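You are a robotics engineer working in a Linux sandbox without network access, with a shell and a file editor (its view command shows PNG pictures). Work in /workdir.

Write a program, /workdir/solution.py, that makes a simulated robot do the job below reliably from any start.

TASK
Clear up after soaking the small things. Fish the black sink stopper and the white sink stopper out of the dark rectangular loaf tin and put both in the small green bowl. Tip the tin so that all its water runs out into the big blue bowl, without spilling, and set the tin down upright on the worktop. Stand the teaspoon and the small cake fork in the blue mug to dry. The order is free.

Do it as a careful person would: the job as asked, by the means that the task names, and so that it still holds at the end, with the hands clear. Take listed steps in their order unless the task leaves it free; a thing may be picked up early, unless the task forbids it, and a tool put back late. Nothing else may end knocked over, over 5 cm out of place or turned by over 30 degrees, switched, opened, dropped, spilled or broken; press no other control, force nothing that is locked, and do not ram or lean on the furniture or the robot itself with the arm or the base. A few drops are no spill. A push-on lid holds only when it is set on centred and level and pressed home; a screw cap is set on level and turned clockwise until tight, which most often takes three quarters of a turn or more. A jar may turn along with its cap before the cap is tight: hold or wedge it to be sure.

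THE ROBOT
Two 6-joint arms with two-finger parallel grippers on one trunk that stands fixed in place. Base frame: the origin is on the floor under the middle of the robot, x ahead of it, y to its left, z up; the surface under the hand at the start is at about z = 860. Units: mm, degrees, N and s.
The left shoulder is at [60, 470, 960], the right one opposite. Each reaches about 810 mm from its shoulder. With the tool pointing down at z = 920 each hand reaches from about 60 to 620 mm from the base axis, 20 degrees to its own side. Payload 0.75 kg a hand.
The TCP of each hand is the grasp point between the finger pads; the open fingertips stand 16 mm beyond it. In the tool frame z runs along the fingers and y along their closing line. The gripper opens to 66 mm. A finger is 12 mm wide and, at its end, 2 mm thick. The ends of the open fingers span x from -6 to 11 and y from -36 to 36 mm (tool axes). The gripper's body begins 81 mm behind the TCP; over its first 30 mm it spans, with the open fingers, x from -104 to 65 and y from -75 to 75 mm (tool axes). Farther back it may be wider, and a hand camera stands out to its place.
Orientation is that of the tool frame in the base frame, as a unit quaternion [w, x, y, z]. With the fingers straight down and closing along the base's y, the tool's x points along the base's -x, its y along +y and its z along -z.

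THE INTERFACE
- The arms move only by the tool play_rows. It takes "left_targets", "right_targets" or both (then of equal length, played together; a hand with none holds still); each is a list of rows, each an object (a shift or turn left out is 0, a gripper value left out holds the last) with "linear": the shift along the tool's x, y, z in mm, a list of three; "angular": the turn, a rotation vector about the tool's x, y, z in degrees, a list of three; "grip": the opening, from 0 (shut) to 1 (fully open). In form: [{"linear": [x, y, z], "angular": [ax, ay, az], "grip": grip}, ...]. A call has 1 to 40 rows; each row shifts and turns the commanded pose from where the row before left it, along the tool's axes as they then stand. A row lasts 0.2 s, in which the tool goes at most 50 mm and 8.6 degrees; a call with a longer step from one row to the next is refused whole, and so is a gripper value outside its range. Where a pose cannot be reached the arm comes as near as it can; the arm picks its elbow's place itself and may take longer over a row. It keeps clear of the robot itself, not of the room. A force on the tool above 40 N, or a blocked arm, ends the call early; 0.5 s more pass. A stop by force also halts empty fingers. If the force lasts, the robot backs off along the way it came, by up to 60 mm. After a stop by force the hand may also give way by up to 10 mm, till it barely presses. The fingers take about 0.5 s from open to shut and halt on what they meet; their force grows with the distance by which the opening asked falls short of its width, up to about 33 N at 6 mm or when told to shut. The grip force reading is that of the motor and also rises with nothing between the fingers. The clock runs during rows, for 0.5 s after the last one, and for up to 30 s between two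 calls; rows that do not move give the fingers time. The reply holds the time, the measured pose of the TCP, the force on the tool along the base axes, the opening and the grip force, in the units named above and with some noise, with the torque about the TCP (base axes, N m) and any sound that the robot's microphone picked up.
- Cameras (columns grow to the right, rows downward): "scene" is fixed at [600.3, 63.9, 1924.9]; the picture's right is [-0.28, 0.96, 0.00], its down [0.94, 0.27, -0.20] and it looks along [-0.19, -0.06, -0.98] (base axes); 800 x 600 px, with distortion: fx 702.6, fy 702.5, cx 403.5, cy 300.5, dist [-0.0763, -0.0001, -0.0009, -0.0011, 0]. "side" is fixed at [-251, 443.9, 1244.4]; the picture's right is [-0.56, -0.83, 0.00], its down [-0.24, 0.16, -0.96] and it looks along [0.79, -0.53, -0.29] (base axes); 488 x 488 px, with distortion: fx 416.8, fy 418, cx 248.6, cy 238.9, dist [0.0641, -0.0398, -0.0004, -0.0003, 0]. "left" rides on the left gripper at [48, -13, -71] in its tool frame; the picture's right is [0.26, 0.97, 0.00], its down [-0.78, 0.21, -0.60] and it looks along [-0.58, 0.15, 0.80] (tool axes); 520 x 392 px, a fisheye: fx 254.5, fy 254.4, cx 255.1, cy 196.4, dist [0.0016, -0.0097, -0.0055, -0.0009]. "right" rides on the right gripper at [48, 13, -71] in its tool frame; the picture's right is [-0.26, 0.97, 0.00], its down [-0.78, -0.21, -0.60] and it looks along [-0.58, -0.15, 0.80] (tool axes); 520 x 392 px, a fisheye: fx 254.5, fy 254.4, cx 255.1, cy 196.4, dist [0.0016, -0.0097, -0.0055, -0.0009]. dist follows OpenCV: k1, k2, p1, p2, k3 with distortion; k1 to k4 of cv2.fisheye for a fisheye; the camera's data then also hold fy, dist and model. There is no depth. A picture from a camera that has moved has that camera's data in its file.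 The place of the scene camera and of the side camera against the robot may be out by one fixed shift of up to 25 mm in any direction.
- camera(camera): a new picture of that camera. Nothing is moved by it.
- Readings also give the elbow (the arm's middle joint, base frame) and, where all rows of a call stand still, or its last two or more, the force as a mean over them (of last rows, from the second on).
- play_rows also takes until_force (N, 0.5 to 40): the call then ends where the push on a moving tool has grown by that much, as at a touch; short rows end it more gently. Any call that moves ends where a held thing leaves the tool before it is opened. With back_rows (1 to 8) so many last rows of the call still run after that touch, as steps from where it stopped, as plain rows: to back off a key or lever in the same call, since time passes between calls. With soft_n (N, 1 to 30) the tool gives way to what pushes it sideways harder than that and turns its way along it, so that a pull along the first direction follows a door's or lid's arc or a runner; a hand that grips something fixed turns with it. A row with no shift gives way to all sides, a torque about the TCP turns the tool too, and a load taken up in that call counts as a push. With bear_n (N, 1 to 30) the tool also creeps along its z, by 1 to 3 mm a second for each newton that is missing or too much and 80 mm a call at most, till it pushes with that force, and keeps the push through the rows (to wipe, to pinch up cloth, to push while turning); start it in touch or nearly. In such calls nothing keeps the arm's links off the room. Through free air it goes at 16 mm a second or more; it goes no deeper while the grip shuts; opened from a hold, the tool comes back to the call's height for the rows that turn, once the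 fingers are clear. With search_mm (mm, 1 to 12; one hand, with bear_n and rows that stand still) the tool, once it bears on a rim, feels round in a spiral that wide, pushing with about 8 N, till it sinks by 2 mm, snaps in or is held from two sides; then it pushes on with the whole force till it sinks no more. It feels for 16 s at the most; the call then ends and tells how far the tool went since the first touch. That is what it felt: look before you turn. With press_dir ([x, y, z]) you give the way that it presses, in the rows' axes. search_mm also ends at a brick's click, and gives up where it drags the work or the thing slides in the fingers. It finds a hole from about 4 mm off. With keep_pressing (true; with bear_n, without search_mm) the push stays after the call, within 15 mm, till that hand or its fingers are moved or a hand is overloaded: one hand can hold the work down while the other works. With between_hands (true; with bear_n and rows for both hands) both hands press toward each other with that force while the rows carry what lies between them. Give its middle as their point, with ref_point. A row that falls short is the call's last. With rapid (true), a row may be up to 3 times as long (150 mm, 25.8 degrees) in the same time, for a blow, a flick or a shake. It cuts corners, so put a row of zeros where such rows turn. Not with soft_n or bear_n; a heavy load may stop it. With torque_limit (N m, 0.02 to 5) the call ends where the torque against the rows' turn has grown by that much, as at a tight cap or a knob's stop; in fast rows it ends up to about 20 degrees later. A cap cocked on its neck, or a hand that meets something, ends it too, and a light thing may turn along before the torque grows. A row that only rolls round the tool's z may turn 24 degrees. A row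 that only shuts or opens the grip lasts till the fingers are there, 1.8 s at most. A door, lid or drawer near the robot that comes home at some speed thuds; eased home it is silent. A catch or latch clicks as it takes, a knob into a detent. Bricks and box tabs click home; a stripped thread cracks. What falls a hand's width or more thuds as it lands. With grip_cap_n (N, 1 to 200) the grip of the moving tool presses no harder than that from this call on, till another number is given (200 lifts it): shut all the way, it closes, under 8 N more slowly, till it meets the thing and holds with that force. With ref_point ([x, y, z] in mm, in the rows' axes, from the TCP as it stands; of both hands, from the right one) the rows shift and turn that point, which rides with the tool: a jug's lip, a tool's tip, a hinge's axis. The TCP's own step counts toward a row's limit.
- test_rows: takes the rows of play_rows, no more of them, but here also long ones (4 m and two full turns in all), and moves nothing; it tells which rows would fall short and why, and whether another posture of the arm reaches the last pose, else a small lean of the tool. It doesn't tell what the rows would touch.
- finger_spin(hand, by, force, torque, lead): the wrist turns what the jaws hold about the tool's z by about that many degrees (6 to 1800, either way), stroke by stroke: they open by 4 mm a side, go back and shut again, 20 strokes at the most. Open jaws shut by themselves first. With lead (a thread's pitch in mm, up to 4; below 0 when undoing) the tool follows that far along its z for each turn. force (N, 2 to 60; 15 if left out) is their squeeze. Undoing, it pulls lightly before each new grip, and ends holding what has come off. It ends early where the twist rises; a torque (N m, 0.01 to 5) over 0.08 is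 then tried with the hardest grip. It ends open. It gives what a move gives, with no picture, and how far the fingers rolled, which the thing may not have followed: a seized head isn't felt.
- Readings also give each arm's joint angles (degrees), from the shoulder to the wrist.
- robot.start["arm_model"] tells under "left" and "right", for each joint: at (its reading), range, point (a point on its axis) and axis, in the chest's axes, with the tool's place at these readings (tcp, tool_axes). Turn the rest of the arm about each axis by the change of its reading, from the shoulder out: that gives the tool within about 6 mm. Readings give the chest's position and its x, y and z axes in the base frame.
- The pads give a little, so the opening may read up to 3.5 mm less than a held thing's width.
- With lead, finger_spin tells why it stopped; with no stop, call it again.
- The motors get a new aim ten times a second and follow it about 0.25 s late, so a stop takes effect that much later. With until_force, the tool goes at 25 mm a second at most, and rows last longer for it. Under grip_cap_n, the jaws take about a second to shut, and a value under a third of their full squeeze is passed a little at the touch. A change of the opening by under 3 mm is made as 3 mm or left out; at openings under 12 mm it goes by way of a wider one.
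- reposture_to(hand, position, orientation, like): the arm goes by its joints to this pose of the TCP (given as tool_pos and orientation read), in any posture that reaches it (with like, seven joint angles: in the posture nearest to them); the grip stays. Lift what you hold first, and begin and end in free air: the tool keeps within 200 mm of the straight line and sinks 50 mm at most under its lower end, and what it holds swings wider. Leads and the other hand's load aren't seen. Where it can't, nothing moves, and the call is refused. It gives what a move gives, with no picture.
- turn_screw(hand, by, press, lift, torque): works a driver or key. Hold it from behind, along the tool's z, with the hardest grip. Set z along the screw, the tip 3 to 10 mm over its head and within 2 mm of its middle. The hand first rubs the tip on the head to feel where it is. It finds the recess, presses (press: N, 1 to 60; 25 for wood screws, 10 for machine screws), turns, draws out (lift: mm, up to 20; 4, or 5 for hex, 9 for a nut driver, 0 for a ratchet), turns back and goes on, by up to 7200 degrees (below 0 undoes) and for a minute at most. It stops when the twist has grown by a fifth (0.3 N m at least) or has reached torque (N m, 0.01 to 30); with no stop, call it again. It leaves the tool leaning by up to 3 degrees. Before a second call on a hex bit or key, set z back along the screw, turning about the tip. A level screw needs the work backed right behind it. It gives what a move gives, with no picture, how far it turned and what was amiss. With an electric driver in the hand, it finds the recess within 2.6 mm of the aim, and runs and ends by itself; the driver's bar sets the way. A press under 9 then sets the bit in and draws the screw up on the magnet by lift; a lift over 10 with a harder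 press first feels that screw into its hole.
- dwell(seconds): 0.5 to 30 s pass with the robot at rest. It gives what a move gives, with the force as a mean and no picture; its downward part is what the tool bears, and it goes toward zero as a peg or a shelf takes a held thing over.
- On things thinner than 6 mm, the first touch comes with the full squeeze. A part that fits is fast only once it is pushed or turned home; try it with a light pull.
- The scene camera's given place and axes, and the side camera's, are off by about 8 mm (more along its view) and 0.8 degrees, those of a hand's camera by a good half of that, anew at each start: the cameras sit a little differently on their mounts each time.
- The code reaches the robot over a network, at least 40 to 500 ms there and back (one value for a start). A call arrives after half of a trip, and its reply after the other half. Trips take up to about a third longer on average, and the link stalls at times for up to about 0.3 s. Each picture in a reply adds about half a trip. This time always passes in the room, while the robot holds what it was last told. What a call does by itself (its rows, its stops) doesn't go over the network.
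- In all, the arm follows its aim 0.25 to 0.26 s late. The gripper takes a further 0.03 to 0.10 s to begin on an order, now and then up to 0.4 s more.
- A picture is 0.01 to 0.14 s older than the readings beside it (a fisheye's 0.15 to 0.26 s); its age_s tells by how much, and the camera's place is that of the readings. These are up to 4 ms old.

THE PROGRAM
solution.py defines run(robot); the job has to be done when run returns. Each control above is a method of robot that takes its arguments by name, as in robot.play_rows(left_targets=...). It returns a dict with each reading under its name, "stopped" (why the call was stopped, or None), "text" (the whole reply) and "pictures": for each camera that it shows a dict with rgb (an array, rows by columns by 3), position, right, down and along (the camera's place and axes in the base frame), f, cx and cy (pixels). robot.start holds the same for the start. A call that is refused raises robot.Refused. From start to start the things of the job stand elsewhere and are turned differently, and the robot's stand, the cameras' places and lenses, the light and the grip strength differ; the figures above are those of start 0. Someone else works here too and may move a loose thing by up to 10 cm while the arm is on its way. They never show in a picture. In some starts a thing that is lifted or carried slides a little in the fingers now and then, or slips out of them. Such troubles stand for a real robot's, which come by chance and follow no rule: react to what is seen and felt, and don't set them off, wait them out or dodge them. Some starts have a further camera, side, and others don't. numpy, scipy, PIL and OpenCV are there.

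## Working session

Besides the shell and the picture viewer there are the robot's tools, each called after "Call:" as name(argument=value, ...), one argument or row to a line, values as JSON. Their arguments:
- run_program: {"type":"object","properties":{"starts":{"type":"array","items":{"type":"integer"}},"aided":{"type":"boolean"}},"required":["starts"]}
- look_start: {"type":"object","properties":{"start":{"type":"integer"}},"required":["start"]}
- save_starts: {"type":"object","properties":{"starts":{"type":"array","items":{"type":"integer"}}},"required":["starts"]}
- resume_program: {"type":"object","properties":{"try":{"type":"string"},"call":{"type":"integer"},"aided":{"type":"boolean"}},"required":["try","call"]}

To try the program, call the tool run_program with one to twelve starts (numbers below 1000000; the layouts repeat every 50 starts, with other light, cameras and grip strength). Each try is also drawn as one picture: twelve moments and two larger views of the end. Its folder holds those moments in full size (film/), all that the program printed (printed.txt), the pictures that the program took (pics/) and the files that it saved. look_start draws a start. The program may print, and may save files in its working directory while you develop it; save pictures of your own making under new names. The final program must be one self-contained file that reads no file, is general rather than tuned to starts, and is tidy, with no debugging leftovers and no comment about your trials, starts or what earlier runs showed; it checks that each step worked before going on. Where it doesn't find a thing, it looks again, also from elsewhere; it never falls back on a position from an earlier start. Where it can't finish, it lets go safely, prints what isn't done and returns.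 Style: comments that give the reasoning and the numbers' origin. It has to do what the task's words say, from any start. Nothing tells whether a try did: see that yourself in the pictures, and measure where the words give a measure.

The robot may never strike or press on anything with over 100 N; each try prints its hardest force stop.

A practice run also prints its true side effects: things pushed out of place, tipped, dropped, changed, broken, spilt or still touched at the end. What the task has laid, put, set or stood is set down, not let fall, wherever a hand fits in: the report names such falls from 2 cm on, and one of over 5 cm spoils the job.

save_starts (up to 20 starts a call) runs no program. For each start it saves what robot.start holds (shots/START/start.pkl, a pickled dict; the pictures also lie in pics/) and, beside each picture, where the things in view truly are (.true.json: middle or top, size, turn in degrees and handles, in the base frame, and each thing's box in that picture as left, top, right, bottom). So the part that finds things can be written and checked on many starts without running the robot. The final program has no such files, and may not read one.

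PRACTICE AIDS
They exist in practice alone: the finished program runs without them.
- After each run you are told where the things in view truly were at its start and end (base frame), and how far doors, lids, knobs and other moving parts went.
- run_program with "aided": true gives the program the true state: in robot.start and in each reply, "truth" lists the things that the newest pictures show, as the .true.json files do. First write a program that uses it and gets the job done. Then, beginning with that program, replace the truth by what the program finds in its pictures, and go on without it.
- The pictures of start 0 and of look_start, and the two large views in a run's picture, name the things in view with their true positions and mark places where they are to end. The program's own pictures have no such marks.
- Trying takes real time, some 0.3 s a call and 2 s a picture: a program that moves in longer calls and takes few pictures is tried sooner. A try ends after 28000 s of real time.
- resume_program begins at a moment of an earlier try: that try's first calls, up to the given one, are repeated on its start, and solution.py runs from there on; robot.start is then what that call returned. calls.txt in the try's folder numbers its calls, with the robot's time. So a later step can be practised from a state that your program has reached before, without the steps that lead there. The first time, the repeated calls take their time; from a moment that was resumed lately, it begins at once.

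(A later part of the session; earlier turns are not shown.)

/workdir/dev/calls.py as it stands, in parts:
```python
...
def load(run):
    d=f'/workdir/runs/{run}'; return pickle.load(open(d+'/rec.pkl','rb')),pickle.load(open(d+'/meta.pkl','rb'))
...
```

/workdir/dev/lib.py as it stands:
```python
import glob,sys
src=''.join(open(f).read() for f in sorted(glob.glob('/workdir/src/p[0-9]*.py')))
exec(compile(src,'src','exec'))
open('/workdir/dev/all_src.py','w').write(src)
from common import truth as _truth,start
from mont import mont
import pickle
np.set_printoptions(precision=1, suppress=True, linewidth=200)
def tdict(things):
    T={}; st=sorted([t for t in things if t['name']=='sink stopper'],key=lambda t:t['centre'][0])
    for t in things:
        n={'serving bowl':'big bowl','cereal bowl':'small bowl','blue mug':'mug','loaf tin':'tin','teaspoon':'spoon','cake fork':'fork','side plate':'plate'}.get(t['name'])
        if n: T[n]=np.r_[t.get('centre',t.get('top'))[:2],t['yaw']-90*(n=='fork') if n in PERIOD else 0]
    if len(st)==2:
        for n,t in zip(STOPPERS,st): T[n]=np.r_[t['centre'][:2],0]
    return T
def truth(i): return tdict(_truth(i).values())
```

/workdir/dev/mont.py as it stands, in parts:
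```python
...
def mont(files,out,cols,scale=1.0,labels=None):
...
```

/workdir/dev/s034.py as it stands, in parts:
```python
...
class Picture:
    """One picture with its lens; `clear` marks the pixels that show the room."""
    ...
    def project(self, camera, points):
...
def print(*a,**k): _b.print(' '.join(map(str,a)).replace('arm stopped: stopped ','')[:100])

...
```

Call:
run_program(
  starts=[59,60,62,64,66,68,72,75],
  aided=true,
)

```text
start 59: the program ran to its end; ended at 530 s after 233 calls; force stops 1, the hardest at 42 N; side effects: dish sponge tipped; dish sponge was pushed out of place; picture: runs/034_start59/film.png
truly, at the start (base frame, mm): sink stopper middle [430.0, 380.0, 877.0], turned -90.0 degrees; cereal bowl middle [317.0, 198.0, 894.0], turned -93.0 degrees; sink stopper middle [530.0, 380.0, 877.0], turned -90.0 degrees; loaf tin middle [480.0, 380.0, 895.0], turned 0.0 degrees; serving bowl middle [545.0, 170.0, 910.0], turned -90.0 degrees; dark worktop top [610.0, 150.0, 860.0], turned -90.0 degrees; teaspoon middle [378.0, 36.0, 867.0], turned 98.0 degrees; blue mug top [500.0, -10.0, 867.0], turned 0.0 degrees; cake fork middle [440.0, -239.0, 863.0], turned 0.0 degrees; tumbler middle [380.0, -600.0, 906.0], turned -90.0 degrees; kitchen scale tare button middle [474.0, -635.0, 879.0], slid to -0.0 (shut 0.0, open 2.0); kitchen scale middle [560.0, -580.0, 869.0], turned -90.0 degrees
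truly, at the end (base frame, mm): sink stopper middle [430.0, 380.0, 877.0], turned -90.0 degrees; cereal bowl middle [317.0, 198.0, 894.0], turned -93.0 degrees; sink stopper middle [530.0, 380.0, 877.0], turned -90.0 degrees; loaf tin middle [480.0, 380.0, 895.0], turned 0.0 degrees; serving bowl middle [545.0, 170.0, 910.0], turned -90.0 degrees; dark worktop top [610.0, 150.0, 860.0], turned -90.0 degrees; teaspoon middle [519.0, -1.0, 930.0], turned -167.0 degrees; blue mug top [500.0, -10.0, 867.0], turned 0.0 degrees; cake fork middle [451.0, -18.0, 927.0], turned -89.0 degrees; tumbler middle [380.0, -600.0, 906.0], turned -90.0 degrees; kitchen scale tare button middle [474.0, -635.0, 879.0], slid to -0.0 (shut 0.0, open 2.0); kitchen scale middle [560.0, -580.0, 869.0], turned -90.0 degrees
truly, parts that move: kitchen scale tare button slides from 0 (shut) to 2 (open) mm: -0 at the start, -0 to -0 on the way, -0 at the end; toaster browning dial turns from 0 (shut) to 250 (open) degrees: 100 at the start, 100 to 100 on the way, 100 at the end; top drawer slides from 0 (shut) to 595 (open) mm: 0 at the start, 0 to 0 on the way, 0 at the end; kettle switch turns from 0 (shut) to 14 (open) degrees: 0 at the start, 0 to 0 on the way, 0 at the end; right base cupboard door turns from 0 (shut) to 108 (open) degrees: 0 at the start, 0 to 0 on the way, 0 at the end; kettle lid turns from 0 (shut) to 82 (open) degrees: -0 at the start, -0 to -0 on the way, -0 at the end
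spoon: the spoon has moved
spoon: the left arm stopped in row 8 (left hand): the force on the tool passed its limit at 42 N (th
fork: dropped at -176
fork: the fork has moved
drag [ 706.6 -383.6  466.4] goal [ 586.6 -383.6] now [511.9 -90.4 495.7]
fork: the fork isn't where it was
fork: the fork isn't where it was
fork: the fork isn't where it was
fork: there is no way to take the fork
fork: there is no way to take the fork
fork: there is no way to take the fork
Not done: the fork isn't cleared

start 60: the program ran to its end; ended at 576 s after 253 calls; force stops 0; side effects: dish sponge tipped; dish sponge was pushed out of place; picture: runs/034_start60/film.png
truly, at the start (base frame, mm): sink stopper middle [480.0, 330.0, 877.0], turned -90.0 degrees; cereal bowl middle [370.0, 65.0, 894.0], turned -9.0 degrees; sink stopper middle [580.0, 330.0, 877.0], turned -90.0 degrees; loaf tin middle [530.0, 330.0, 895.0], turned 0.0 degrees; serving bowl middle [595.0, 120.0, 910.0], turned -90.0 degrees; dark worktop top [660.0, 100.0, 860.0], turned -90.0 degrees; teaspoon middle [425.0, -101.0, 867.0], turned 123.0 degrees; blue mug top [550.0, -60.0, 867.0], turned 0.0 degrees; cake fork middle [490.0, -289.0, 863.0], turned 0.0 degrees; tumbler middle [430.0, -650.0, 906.0], turned -90.0 degrees; kitchen scale tare button middle [524.0, -685.0, 879.0], slid to -0.0 (shut 0.0, open 2.0)
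truly, at the end (base frame, mm): sink stopper middle [480.0, 330.0, 877.0], turned -90.0 degrees; cereal bowl middle [370.0, 65.0, 894.0], turned -9.0 degrees; sink stopper middle [580.0, 330.0, 877.0], turned -90.0 degrees; loaf tin middle [530.0, 330.0, 895.0], turned 0.0 degrees; serving bowl middle [595.0, 120.0, 910.0], turned -90.0 degrees; dark worktop top [660.0, 100.0, 860.0], turned -90.0 degrees; teaspoon middle [625.0, -116.0, 867.0], turned -157.0 degrees; blue mug top [550.0, -60.0, 867.0], turned 0.0 degrees; cake fork middle [567.0, -59.0, 928.0], turned -79.0 degrees; tumbler middle [430.0, -650.0, 906.0], turned -90.0 degrees; kitchen scale tare button middle [524.0, -685.0, 879.0], slid to -0.0 (shut 0.0, open 2.0)
truly, parts that move: kitchen scale tare button slides from 0 (shut) to 2 (open) mm: -0 at the start, -0 to -0 on the way, -0 at the end; toaster browning dial turns from 0 (shut) to 250 (open) degrees: 100 at the start, 100 to 100 on the way, 100 at the end; kettle switch turns from 0 (shut) to 14 (open) degrees: 0 at the start, 0 to 0 on the way, 0 at the end; kettle lid turns from 0 (shut) to 82 (open) degrees: -0 at the start, -0 to -0 on the way, -0 at the end; top drawer slides from 0 (shut) to 595 (open) mm: 0 at the start, 0 to 0 on the way, 0 at the end; toaster cancel button slides from 0 (shut) to 2 (open) mm: -0 at the start, -0 to -0 on the way, -0 at the end
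spoon: dropped at -100
drag [ 756.2 -422.1  101.2] goal [ 606.2 -422.1] now [ 480.5 -270.5  269.7]
spoon: the spoon isn't where it was
fork: there is no way to take the fork
fork: there is no way to take the fork
fork: there is no way to take the fork
fork: there is no way to take the fork
fork: there is no way to take the fork
fork: there is no way to take the fork
fork: there is no way to take the fork
fork: there is no way to take the fork
Not done: the fork isn't cleared

start 62: the program ran to its end; ended at 820 s after 331 calls; force stops 0; side effects: dish sponge tipped; picture: runs/034_start62/film.png
truly, at the start (base frame, mm): sink stopper middle [480.0, 330.0, 877.0], turned -90.0 degrees; cereal bowl middle [364.0, 107.0, 894.0], turned -84.0 degrees; sink stopper middle [580.0, 330.0, 877.0], turned -90.0 degrees; loaf tin middle [530.0, 330.0, 895.0], turned 0.0 degrees; serving bowl middle [595.0, 120.0, 910.0], turned -90.0 degrees; dark worktop top [660.0, 100.0, 860.0], turned -90.0 degrees; teaspoon middle [465.0, -91.0, 867.0], turned -77.0 degrees; blue mug top [550.0, -60.0, 867.0], turned 0.0 degrees; cake fork middle [490.0, -289.0, 863.0], turned 0.0 degrees; tumbler middle [430.0, -650.0, 906.0], turned -90.0 degrees; kitchen scale middle [610.0, -630.0, 869.0], turned -90.0 degrees
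truly, at the end (base frame, mm): sink stopper middle [480.0, 330.0, 877.0], turned -90.0 degrees; cereal bowl middle [364.0, 107.0, 894.0], turned -84.0 degrees; sink stopper middle [580.0, 330.0, 877.0], turned -90.0 degrees; loaf tin middle [530.0, 330.0, 895.0], turned 0.0 degrees; serving bowl middle [595.0, 120.0, 910.0], turned -90.0 degrees; dark worktop top [660.0, 100.0, 860.0], turned -90.0 degrees; teaspoon middle [589.0, -11.0, 867.0], turned 169.0 degrees; blue mug top [550.0, -60.0, 867.0], turned 0.0 degrees; cake fork middle [563.0, -58.0, 926.0], turned -80.0 degrees; tumbler middle [430.0, -650.0, 906.0], turned -90.0 degrees
truly, parts that move: toaster browning dial turns from 0 (shut) to 250 (open) degrees: 100 at the start, 100 to 100 on the way, 100 at the end; kitchen scale tare button slides from 0 (shut) to 2 (open) mm: -0 at the start, -0 to -0 on the way, -0 at the end; kettle switch turns from 0 (shut) to 14 (open) degrees: 0 at the start, 0 to 0 on the way, 0 at the end; kettle lid turns from 0 (shut) to 82 (open) degrees: -0 at the start, -0 to -0 on the way, -0 at the end; right base cupboard door turns from 0 (shut) to 108 (open) degrees: 0 at the start, 0 to 0 on the way, 0 at the end; toaster cancel button slides from 0 (shut) to 2 (open) mm: -0 at the start, -0 to -0 on the way, -0 at the end
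spoon: the spoon isn't where it was
drag [475.3 -34.7 289.8] goal [415.3 -94.7] now [ 411.4 -100.5  282.9]
spoon: dropped at 125
drag [ 738.9 -370.8  104.1] goal [ 588.9 -400.8] now [ 484.5 -265.8  272.3]
drag [ 784.  -494.5  293.5] goal [ 664.  -524.5] now [733.1  63.2 393.1]
fork: there is no way to take the fork
fork: there is no way to take the fork
fork: there is no way to take the fork
fork: there is no way to take the fork
fork: the fork has moved
fork: the fork isn't where it was
fork: the fork has moved
fork: the fork has moved
Not done: the fork isn't cleared

start 64: the program ran to its end; ended at 398 s after 173 calls; force stops 0; side effects: none; picture: runs/034_start64/film.png
truly, at the start (base frame, mm): sink stopper middle [530.0, 280.0, 877.0], turned -90.0 degrees; cereal bowl middle [450.0, 70.0, 894.0], turned -90.0 degrees; sink stopper middle [630.0, 280.0, 877.0], turned -90.0 degrees; loaf tin middle [580.0, 280.0, 895.0], turned 0.0 degrees; serving bowl middle [645.0, 70.0, 910.0], turned -90.0 degrees; dark worktop top [710.0, 50.0, 860.0], turned -90.0 degrees; teaspoon middle [409.0, -182.0, 867.0], turned 107.0 degrees; blue mug top [600.0, -110.0, 867.0], turned 0.0 degrees; cake fork middle [540.0, -339.0, 863.0], turned 0.0 degrees; tumbler middle [480.0, -700.0, 906.0], turned -90.0 degrees
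truly, at the end (base frame, mm): sink stopper middle [530.0, 280.0, 877.0], turned -90.0 degrees; cereal bowl middle [450.0, 70.0, 894.0], turned -90.0 degrees; sink stopper middle [630.0, 280.0, 877.0], turned -90.0 degrees; loaf tin middle [580.0, 280.0, 895.0], turned 0.0 degrees; serving bowl middle [645.0, 70.0, 910.0], turned -90.0 degrees; dark worktop top [710.0, 50.0, 860.0], turned -90.0 degrees; teaspoon middle [587.0, -117.0, 924.0], turned 54.0 degrees; blue mug top [600.0, -110.0, 867.0], turned 0.0 degrees; cake fork middle [537.0, -6.0, 900.0], turned 20.0 degrees; tumbler middle [480.0, -700.0, 906.0], turned -90.0 degrees
truly, parts that move: kitchen scale tare button slides from 0 (shut) to 2 (open) mm: -0 at the start, -0 to -0 on the way, -0 at the end; kettle switch turns from 0 (shut) to 14 (open) degrees: 0 at the start, 0 to 0 on the way, 0 at the end; right base cupboard door turns from 0 (shut) to 108 (open) degrees: 0 at the start, 0 to 0 on the way, 0 at the end; top drawer slides from 0 (shut) to 595 (open) mm: 0 at the start, 0 to 0 on the way, 0 at the end; kettle lid turns from 0 (shut) to 82 (open) degrees: -0 at the start, -0 to -0 on the way, -0 at the end; toaster browning dial turns from 0 (shut) to 250 (open) degrees: 100 at the start, 100 to 100 on the way, 100 at the end; toaster lever slides from 0 (shut) to 76 (open) mm: -0 at the start, -0 to -0 on the way, -0 at the end; toaster cancel button slides from 0 (shut) to 2 (open) mm: -0 at the start, -0 to -0 on the way, -0 at the end
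sagged spoon
fork: dropped at -188
fork: the fork isn't where it was
fork: the fork isn't where it was
fork: the fork has moved
fork: the fork isn't where it was
fork: no camera finds the fork
Not done: the fork isn't cleared

start 66: the program ran to its end; ended at 219 s after 98 calls; force stops 0; side effects: none; picture: runs/034_start66/film.png
truly, at the start (base frame, mm): sink stopper middle [480.0, 330.0, 877.0], turned -90.0 degrees; cereal bowl middle [359.0, 89.0, 894.0], turned 97.0 degrees; sink stopper middle [580.0, 330.0, 877.0], turned -90.0 degrees; loaf tin middle [530.0, 330.0, 895.0], turned 0.0 degrees; serving bowl middle [595.0, 120.0, 910.0], turned -90.0 degrees; dark worktop top [660.0, 100.0, 860.0], turned -90.0 degrees; teaspoon middle [391.0, -117.0, 867.0], turned 32.0 degrees; blue mug top [550.0, -60.0, 867.0], turned 0.0 degrees; cake fork middle [490.0, -289.0, 863.0], turned 0.0 degrees; tumbler middle [430.0, -650.0, 906.0], turned -90.0 degrees; kitchen scale tare button middle [524.0, -685.0, 879.0], slid to -0.0 (shut 0.0, open 2.0)
truly, at the end (base frame, mm): sink stopper middle [480.0, 330.0, 877.0], turned -90.0 degrees; cereal bowl middle [359.0, 89.0, 894.0], turned 97.0 degrees; sink stopper middle [580.0, 330.0, 877.0], turned -90.0 degrees; loaf tin middle [530.0, 330.0, 895.0], turned 0.0 degrees; serving bowl middle [595.0, 120.0, 910.0], turned -90.0 degrees; dark worktop top [660.0, 100.0, 860.0], turned -90.0 degrees; teaspoon middle [662.0, -40.0, 868.0], turned -113.0 degrees; blue mug top [550.0, -60.0, 867.0], turned 0.0 degrees; cake fork middle [539.0, -62.0, 925.0], turned -80.0 degrees; tumbler middle [430.0, -650.0, 906.0], turned -90.0 degrees; kitchen scale tare button middle [524.0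, -685.0, 879.0], slid to -0.0 (shut 0.0, open 2.0)
truly, parts that move: kitchen scale tare button slides from 0 (shut) to 2 (open) mm: -0 at the start, -0 to -0 on the way, -0 at the end; kettle switch turns from 0 (shut) to 14 (open) degrees: 0 at the start, 0 to 0 on the way, 0 at the end; right base cupboard door turns from 0 (shut) to 108 (open) degrees: 0 at the start, 0 to 0 on the way, 0 at the end; kettle lid turns from 0 (shut) to 82 (open) degrees: -0 at the start, -0 to -0 on the way, -0 at the end; top drawer slides from 0 (shut) to 595 (open) mm: 0 at the start, 0 to 0 on the way, 0 at the end
spoon: the spoon isn't where it was
spoon: dropped at -37
spoon: the spoon has moved
spoon: there is no way to take the spoon
sagged fork
spoon: there is no way to take the spoon
spoon: there is no way to take the spoon
spoon: there is no way to take the spoon
spoon: there is no way to take the spoon
Not done: the spoon isn't cleared

start 68: the program ran to its end; ended at 245 s after 127 calls; force stops 0; side effects: none; picture: runs/034_start68/film.png
truly, at the start (base frame, mm): sink stopper middle [430.0, 330.0, 877.0], turned -90.0 degrees; cereal bowl middle [312.0, 120.0, 894.0], turned -112.0 degrees; sink stopper middle [530.0, 330.0, 877.0], turned -90.0 degrees; loaf tin middle [480.0, 330.0, 895.0], turned 0.0 degrees; serving bowl middle [545.0, 120.0, 910.0], turned -90.0 degrees; dark worktop top [610.0, 100.0, 860.0], turned -90.0 degrees; teaspoon middle [327.0, -124.0, 867.0], turned -112.0 degrees; blue mug top [500.0, -60.0, 867.0], turned 0.0 degrees; cake fork middle [440.0, -289.0, 863.0], turned 0.0 degrees; tumbler middle [380.0, -650.0, 906.0], turned -90.0 degrees; kitchen scale tare button middle [474.0, -685.0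, 879.0], slid to -0.0 (shut 0.0, open 2.0); kitchen scale middle [560.0, -630.0, 869.0], turned -90.0 degrees
truly, at the end (base frame, mm): sink stopper middle [430.0, 330.0, 877.0], turned -90.0 degrees; cereal bowl middle [312.0, 120.0, 894.0], turned -112.0 degrees; sink stopper middle [530.0, 330.0, 877.0], turned -90.0 degrees; loaf tin middle [480.0, 330.0, 895.0], turned 0.0 degrees; serving bowl middle [545.0, 120.0, 910.0], turned -90.0 degrees; dark worktop top [610.0, 100.0, 860.0], turned -90.0 degrees; teaspoon middle [509.0, -45.0, 928.0], turned -84.0 degrees; blue mug top [501.0, -60.0, 867.0], turned 0.0 degrees; cake fork middle [502.0, -51.0, 927.0], turned -23.0 degrees; tumbler middle [380.0, -650.0, 906.0], turned -90.0 degrees; kitchen scale tare button middle [474.0, -685.0, 879.0], slid to -0.0 (shut 0.0, open 2.0); kitchen scale middle [560.0, -630.0, 869.0], turned -90.0 degrees
truly, parts that move: kitchen scale tare button slides from 0 (shut) to 2 (open) mm: -0 at the start, -0 to -0 on the way, -0 at the end; toaster browning dial turns from 0 (shut) to 250 (open) degrees: 100 at the start, 100 to 100 on the way, 100 at the end; kettle switch turns from 0 (shut) to 14 (open) degrees: 0 at the start, 0 to 0 on the way, 0 at the end; right base cupboard door turns from 0 (shut) to 108 (open) degrees: 0 at the start, 0 to 0 on the way, 0 at the end; kettle lid turns from 0 (shut) to 82 (open) degrees: -0 at the start, -0 to -0 on the way, -0 at the end; top drawer slides from 0 (shut) to 595 (open) mm: 0 at the start, 0 to 0 on the way, 0 at the end
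spoon: dropped at -126
drag [422.2 -36.1 292.8] goal [362.2 -66.1] now [395.7 -60.9 343.5]
spoon: the fingers didn't get hold of the spoon
sagged fork
All done.

start 72: the program ran to its end; ended at 282 s after 125 calls; force stops 1, the hardest at 47 N; side effects: none; picture: runs/034_start72/film.png
truly, at the start (base frame, mm): sink stopper middle [530.0, 380.0, 877.0], turned -90.0 degrees; cereal bowl middle [450.0, 170.0, 894.0], turned -90.0 degrees; sink stopper middle [630.0, 380.0, 877.0], turned -90.0 degrees; loaf tin middle [580.0, 380.0, 895.0], turned 0.0 degrees; serving bowl middle [645.0, 170.0, 910.0], turned -90.0 degrees; dark worktop top [710.0, 150.0, 860.0], turned -90.0 degrees; teaspoon middle [458.0, -52.0, 867.0], turned 174.0 degrees; blue mug top [600.0, -10.0, 867.0], turned 0.0 degrees; cake fork middle [540.0, -239.0, 863.0], turned 0.0 degrees; tumbler middle [480.0, -600.0, 906.0], turned -90.0 degrees; kitchen scale tare button middle [574.0, -635.0, 879.0], slid to -0.0 (shut 0.0, open 2.0)
truly, at the end (base frame, mm): sink stopper middle [530.0, 380.0, 877.0], turned -90.0 degrees; cereal bowl middle [450.0, 170.0, 894.0], turned -90.0 degrees; sink stopper middle [630.0, 380.0, 877.0], turned -90.0 degrees; loaf tin middle [580.0, 380.0, 895.0], turned 0.0 degrees; serving bowl middle [645.0, 170.0, 910.0], turned -90.0 degrees; dark worktop top [710.0, 150.0, 860.0], turned -90.0 degrees; teaspoon middle [612.0, 0.0, 927.0], turned -125.0 degrees; blue mug top [600.0, -10.0, 867.0], turned 0.0 degrees; cake fork middle [606.0, -7.0, 927.0], turned -69.0 degrees; tumbler middle [480.0, -600.0, 906.0], turned -90.0 degrees; kitchen scale tare button middle [574.0, -635.0, 879.0], slid to -0.0 (shut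 0.0, open 2.0)
truly, parts that move: kitchen scale tare button slides from 0 (shut) to 2 (open) mm: -0 at the start, -0 to -0 on the way, -0 at the end; kettle switch turns from 0 (shut) to 14 (open) degrees: 0 at the start, 0 to 0 on the way, 0 at the end; kettle lid turns from 0 (shut) to 82 (open) degrees: -0 at the start, -0 to -0 on the way, -0 at the end; right base cupboard door turns from 0 (shut) to 108 (open) degrees: 0 at the start, 0 to 0 on the way, 0 at the end; top drawer slides from 0 (shut) to 595 (open) mm: 0 at the start, 0 to 0 on the way, 0 at the end
spoon: the right arm stopped in row 10 (right hand): the force on the tool passed its limit at 47 N 
fork: dropped at -59
drag [701.8 -46.4 199.8] goal [ 521.8 -166.4] now [ 537.8 -155.7  203.6]
All done.

start 75: the program ran to its end; ended at 331 s after 142 calls; force stops 0; side effects: none; picture: runs/034_start75/film.png
truly, at the start (base frame, mm): sink stopper middle [430.0, 330.0, 877.0], turned -90.0 degrees; cereal bowl middle [309.0, -11.0, 894.0], turned -2.0 degrees; sink stopper middle [530.0, 330.0, 877.0], turned -90.0 degrees; loaf tin middle [480.0, 330.0, 895.0], turned 0.0 degrees; serving bowl middle [530.0, 114.0, 910.0], turned 0.0 degrees; dark worktop top [610.0, 100.0, 860.0], turned -90.0 degrees; teaspoon middle [337.0, -177.0, 867.0], turned -61.0 degrees; blue mug top [500.0, -60.0, 867.0], turned 0.0 degrees; cake fork middle [440.0, -289.0, 863.0], turned 0.0 degrees; tumbler middle [380.0, -650.0, 906.0], turned -90.0 degrees; kitchen scale tare button middle [474.0, -685.0, 879.0], slid to -0.0 (shut 0.0, open 2.0); kitchen scale middle [560.0, -630.0, 869.0], turned -90.0 degrees
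truly, at the end (base frame, mm): sink stopper middle [430.0, 330.0, 877.0], turned -90.0 degrees; cereal bowl middle [311.0, 1.0, 894.0], turned 0.0 degrees; sink stopper middle [530.0, 330.0, 877.0], turned -90.0 degrees; loaf tin middle [480.0, 330.0, 895.0], turned 0.0 degrees; serving bowl middle [530.0, 114.0, 910.0], turned 0.0 degrees; dark worktop top [610.0, 100.0, 860.0], turned -90.0 degrees; teaspoon middle [506.0, -49.0, 925.0], turned -85.0 degrees; blue mug top [500.0, -60.0, 867.0], turned 0.0 degrees; cake fork middle [507.0, -72.0, 926.0], turned -123.0 degrees; tumbler middle [380.0, -650.0, 906.0], turned -90.0 degrees; kitchen scale tare button middle [474.0, -685.0, 879.0], slid to -0.0 (shut 0.0, open 2.0); kitchen scale middle [560.0, -630.0, 869.0], turned -90.0 degrees
truly, parts that move: kitchen scale tare button slides from 0 (shut) to 2 (open) mm: -0 at the start, -0 to -0 on the way, -0 at the end; toaster browning dial turns from 0 (shut) to 250 (open) degrees: 100 at the start, 100 to 100 on the way, 100 at the end; toaster cancel button slides from 0 (shut) to 2 (open) mm: -0 at the start, -0 to -0 on the way, -0 at the end; kettle switch turns from 0 (shut) to 14 (open) degrees: 0 at the start, 0 to 0 on the way, 0 at the end; right base cupboard door turns from 0 (shut) to 108 (open) degrees: 0 at the start, 0 to 0 on the way, 0 at the end; kettle lid turns from 0 (shut) to 82 (open) degrees: -0 at the start, -0 to -0 on the way, -0 at the end; top drawer slides from 0 (shut) to 595 (open) mm: 0 at the start, 0 to 0 on the way, 0 at the end
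spoon: the fingers didn't get hold of the spoon
fork: dropped at -155
drag [412.6  11.7 296.6] goal [ 382.6 -138.3] now [ 383.6 -129.5  293.2]
drag [ 383.6 -129.5  293.2] goal [ 353.6 -159.5] now [ 356.1 -160.   293.1]
All done.
```

```bash
cd /workdir/dev; cat > t29.py <<'E'
"""crops of the scene picture after the first drop"""
from calls import *
ims=[];lab=[]
for run in sorted(glob.glob('/workdir/runs/034*')):
    run=run.split('/')[-1]; L,M=load(run)
    i=[i for i in range(1,len(L)) if any(x.startswith('_br') for x in M[i]) and any('let_go' in x for x in M[i])][0]
    j=[j for j in range(i,len(L)) if L[j][0]=='camera' and L[j][1]['camera']=='scene'][0]
    r=L[j][2]; p=Picture(r['pictures']['scene']); mug=[t for t in r['truth'] if t['name']=='blue mug'][0]['top']
    c=p.project(p.given,np.array([np.array(mug)+[60,-130,0]]))[0].astype(int); x=np.clip(c[0]-150,0,500); y=np.clip(c[1]-130,0,340)
    im=(255*(p.rgb[y:y+260,x:x+300,::-1]/255.)**.7).astype('uint8'); ims.append(cv2.resize(im,None,fx=1.5,fy=1.5,interpolation=cv2.INTER_CUBIC)); lab.append(f'{run[-2:]} {j}')
    print(run,j,[(t['name'],t['centre'],t['yaw'],t['tilt']) for t in r['truth'] if t['name'] in('teaspoon','cake fork')])
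mont(ims,'z.png',4,1,lab)
E
python t29.py
```

```text
034_start59 97 [('teaspoon', [519.0, -1.0, 930.0], -167.0, 68), ('cake fork', [451.0, -18.0, 927.0], -89.0, 164)]
034_start60 38 [('teaspoon', [625.0, -116.0, 867.0], -157.0, 18), ('cake fork', [490.0, -289.0, 863.0], 0.0, 89)]
034_start62 61 [('teaspoon', [589.0, -11.0, 867.0], 169.0, 0), ('cake fork', [490.0, -289.0, 863.0], 0.0, 89)]
034_start64 72 [('teaspoon', [587.0, -117.0, 924.0], 54.0, 127), ('cake fork', [537.0, -6.0, 900.0], 20.0, 123)]
034_start66 50 [('teaspoon', [662.0, -40.0, 868.0], -113.0, 176), ('cake fork', [490.0, -289.0, 863.0], 0.0, 89)]
034_start68 38 [('teaspoon', [425.0, -29.0, 868.0], -69.0, 176), ('cake fork', [440.0, -289.0, 863.0], 0.0, 89)]
034_start72 83 [('teaspoon', [606.0, 4.0, 928.0], -121.0, 62), ('cake fork', [704.0, -41.0, 863.0], -70.0, 89)]
Traceback (most recent call last):
  File "/workdir/dev/t29.py", line 8, in <module>
    r=L[j][2]; p=Picture(r['pictures']['scene']); mug=[t for t in r['truth'] if t['name']=='blue mug'][0]['top']
                                                      ~~~~~~~~~~~~~~~~~~~~~~~~~~~~~~~~~~~~~~~~~~~~~~~~^^^
IndexError: list index out of range
```

View /workdir/dev/z.png

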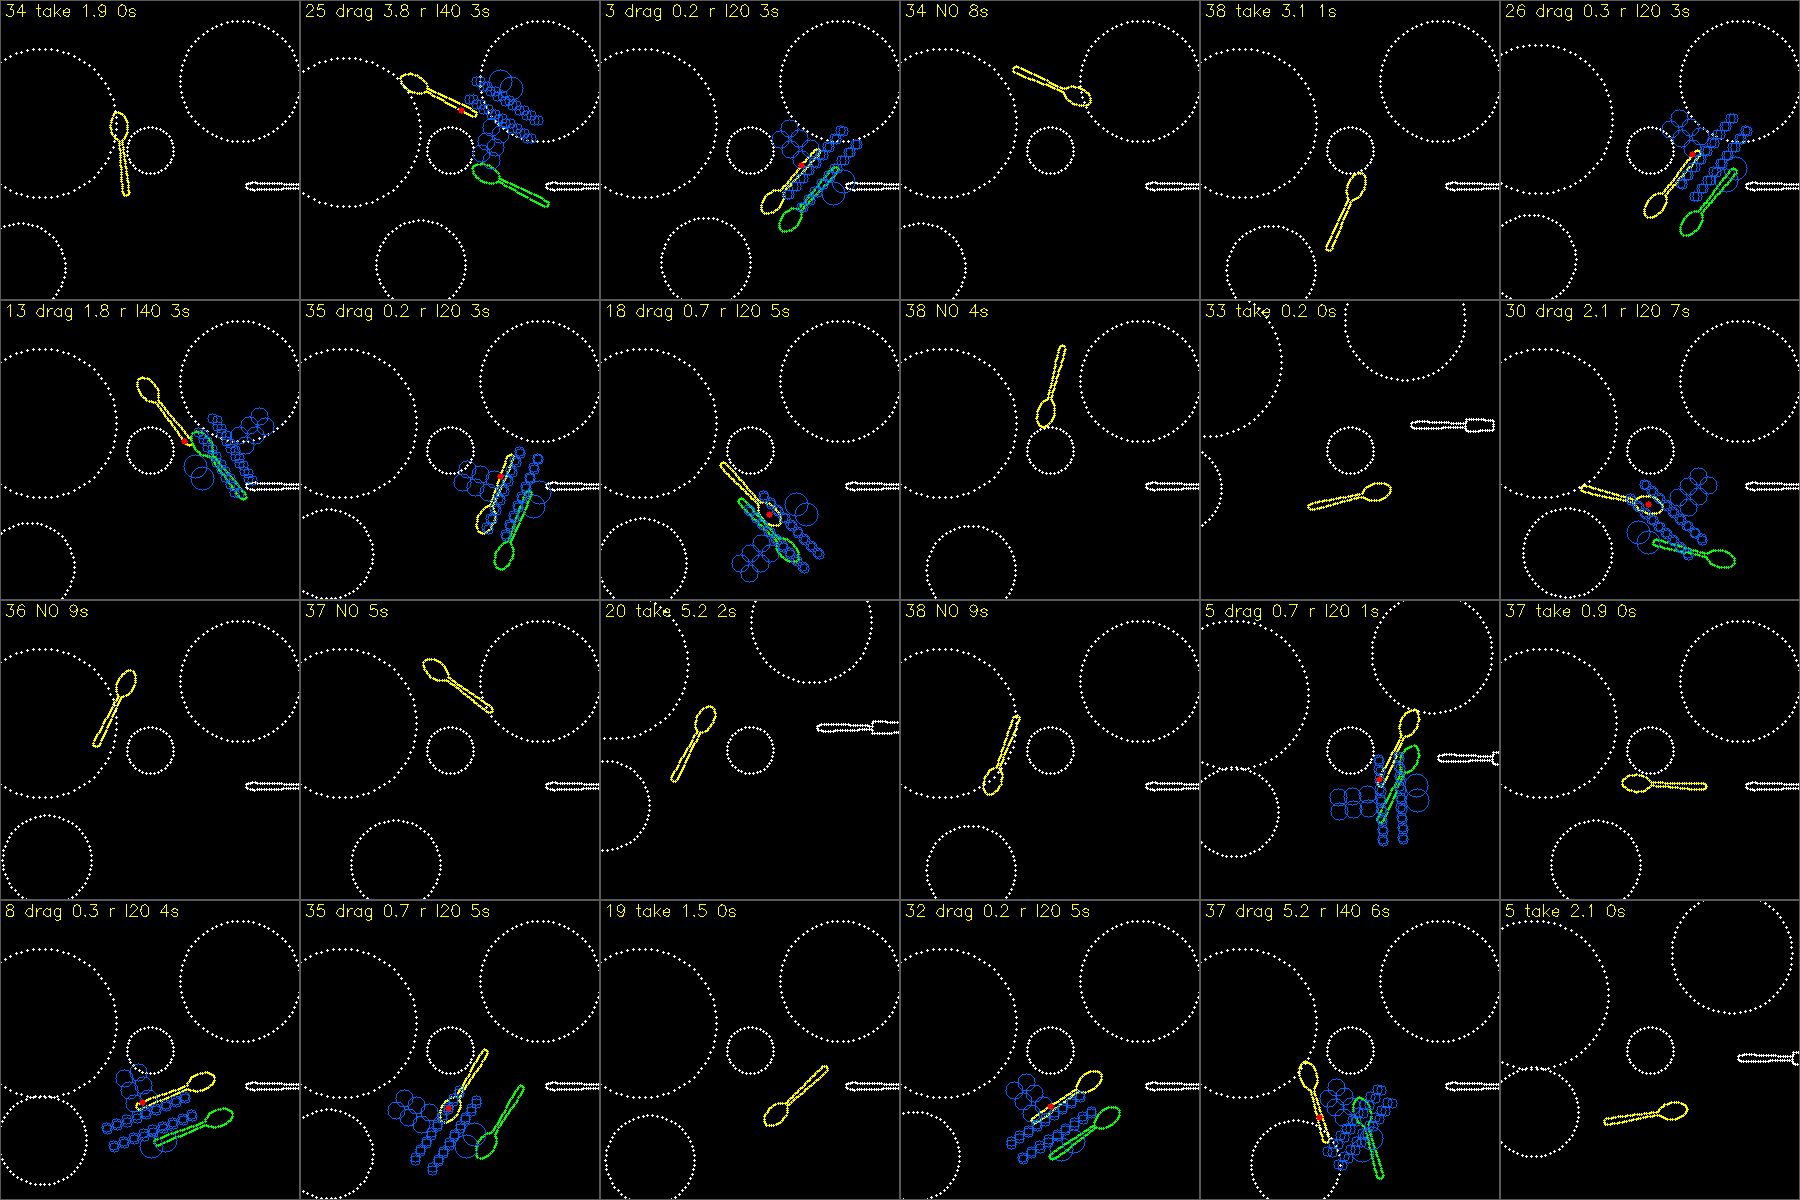

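```bash
cd /workdir; ls; ls src dev old; wc -l src/*
```

```text
__pycache__
dev
old
pics
runs
shots
solution.py
src
start0
dev:
all_src.py
base.py
build.sh
calls.py
common.py
cut.py
dbg.py
e1.py
e10.py
e12.py
e2.py
e3.py
e4.py
e5.py
e6.py
e7.py
e8.py
e9.py
ed1.py
ed2.py
exp1.py
exp2.py
fake.py
fing.pkl
fing.py
fing2.py
fing3.pkl
fing3.py
grips.txt
holds.py
inhand.py
jo.pkl
jo.py
jo2.py
kin.py
lib.py
m.py
m0.png
m1.png
m2.png
m3.png
mkset.py
mont.py
moves.py
mugs.pkl
none.py
rel.py
replay.py
rims.py
s019.py
s022.py
s025.py
s026.py
s027.py
s028.py
s029.py
s030.py
s031.py
s032.py
s033.py
s034.py
scenes.pkl
slide.py
sub.py
t1.py
t10.py
t11.py
t12.py
t13.pkl
t13.py
t14.py
t15.py
t16.py
t17.py
t18.py
t19.py
t2.py
t20.py
t21.py
t22.py
t23.py
t24.py
t25.py
t26.py
t27.py
t28.py
t29.py
t3.py
t4.py
t5.py
t6.py
t7.py
t8.py
t9.py
td.py
tg.py
tr.py
truth.txt
viewlog.py
vp.py
why.py
z.png
zz.py

old:
src_a
src_b
src_c
src_d
src_e

src:
p01_geometry.py
p02_shapes.py
p03_vision.py
p04_world.py
p05_arm.py
p06_looking.py
p07_stoppers.py
p08_tin.py
p09_cutlery.py
p10_main.py
  134 src/p01_geometry.py
  106 src/p02_shapes.py
  119 src/p03_vision.py
  246 src/p04_world.py
  217 src/p05_arm.py
  287 src/p06_looking.py
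   45 src/p07_stoppers.py
  144 src/p08_tin.py
  109 src/p09_cutlery.py
   58 src/p10_main.py
 1465 total
```

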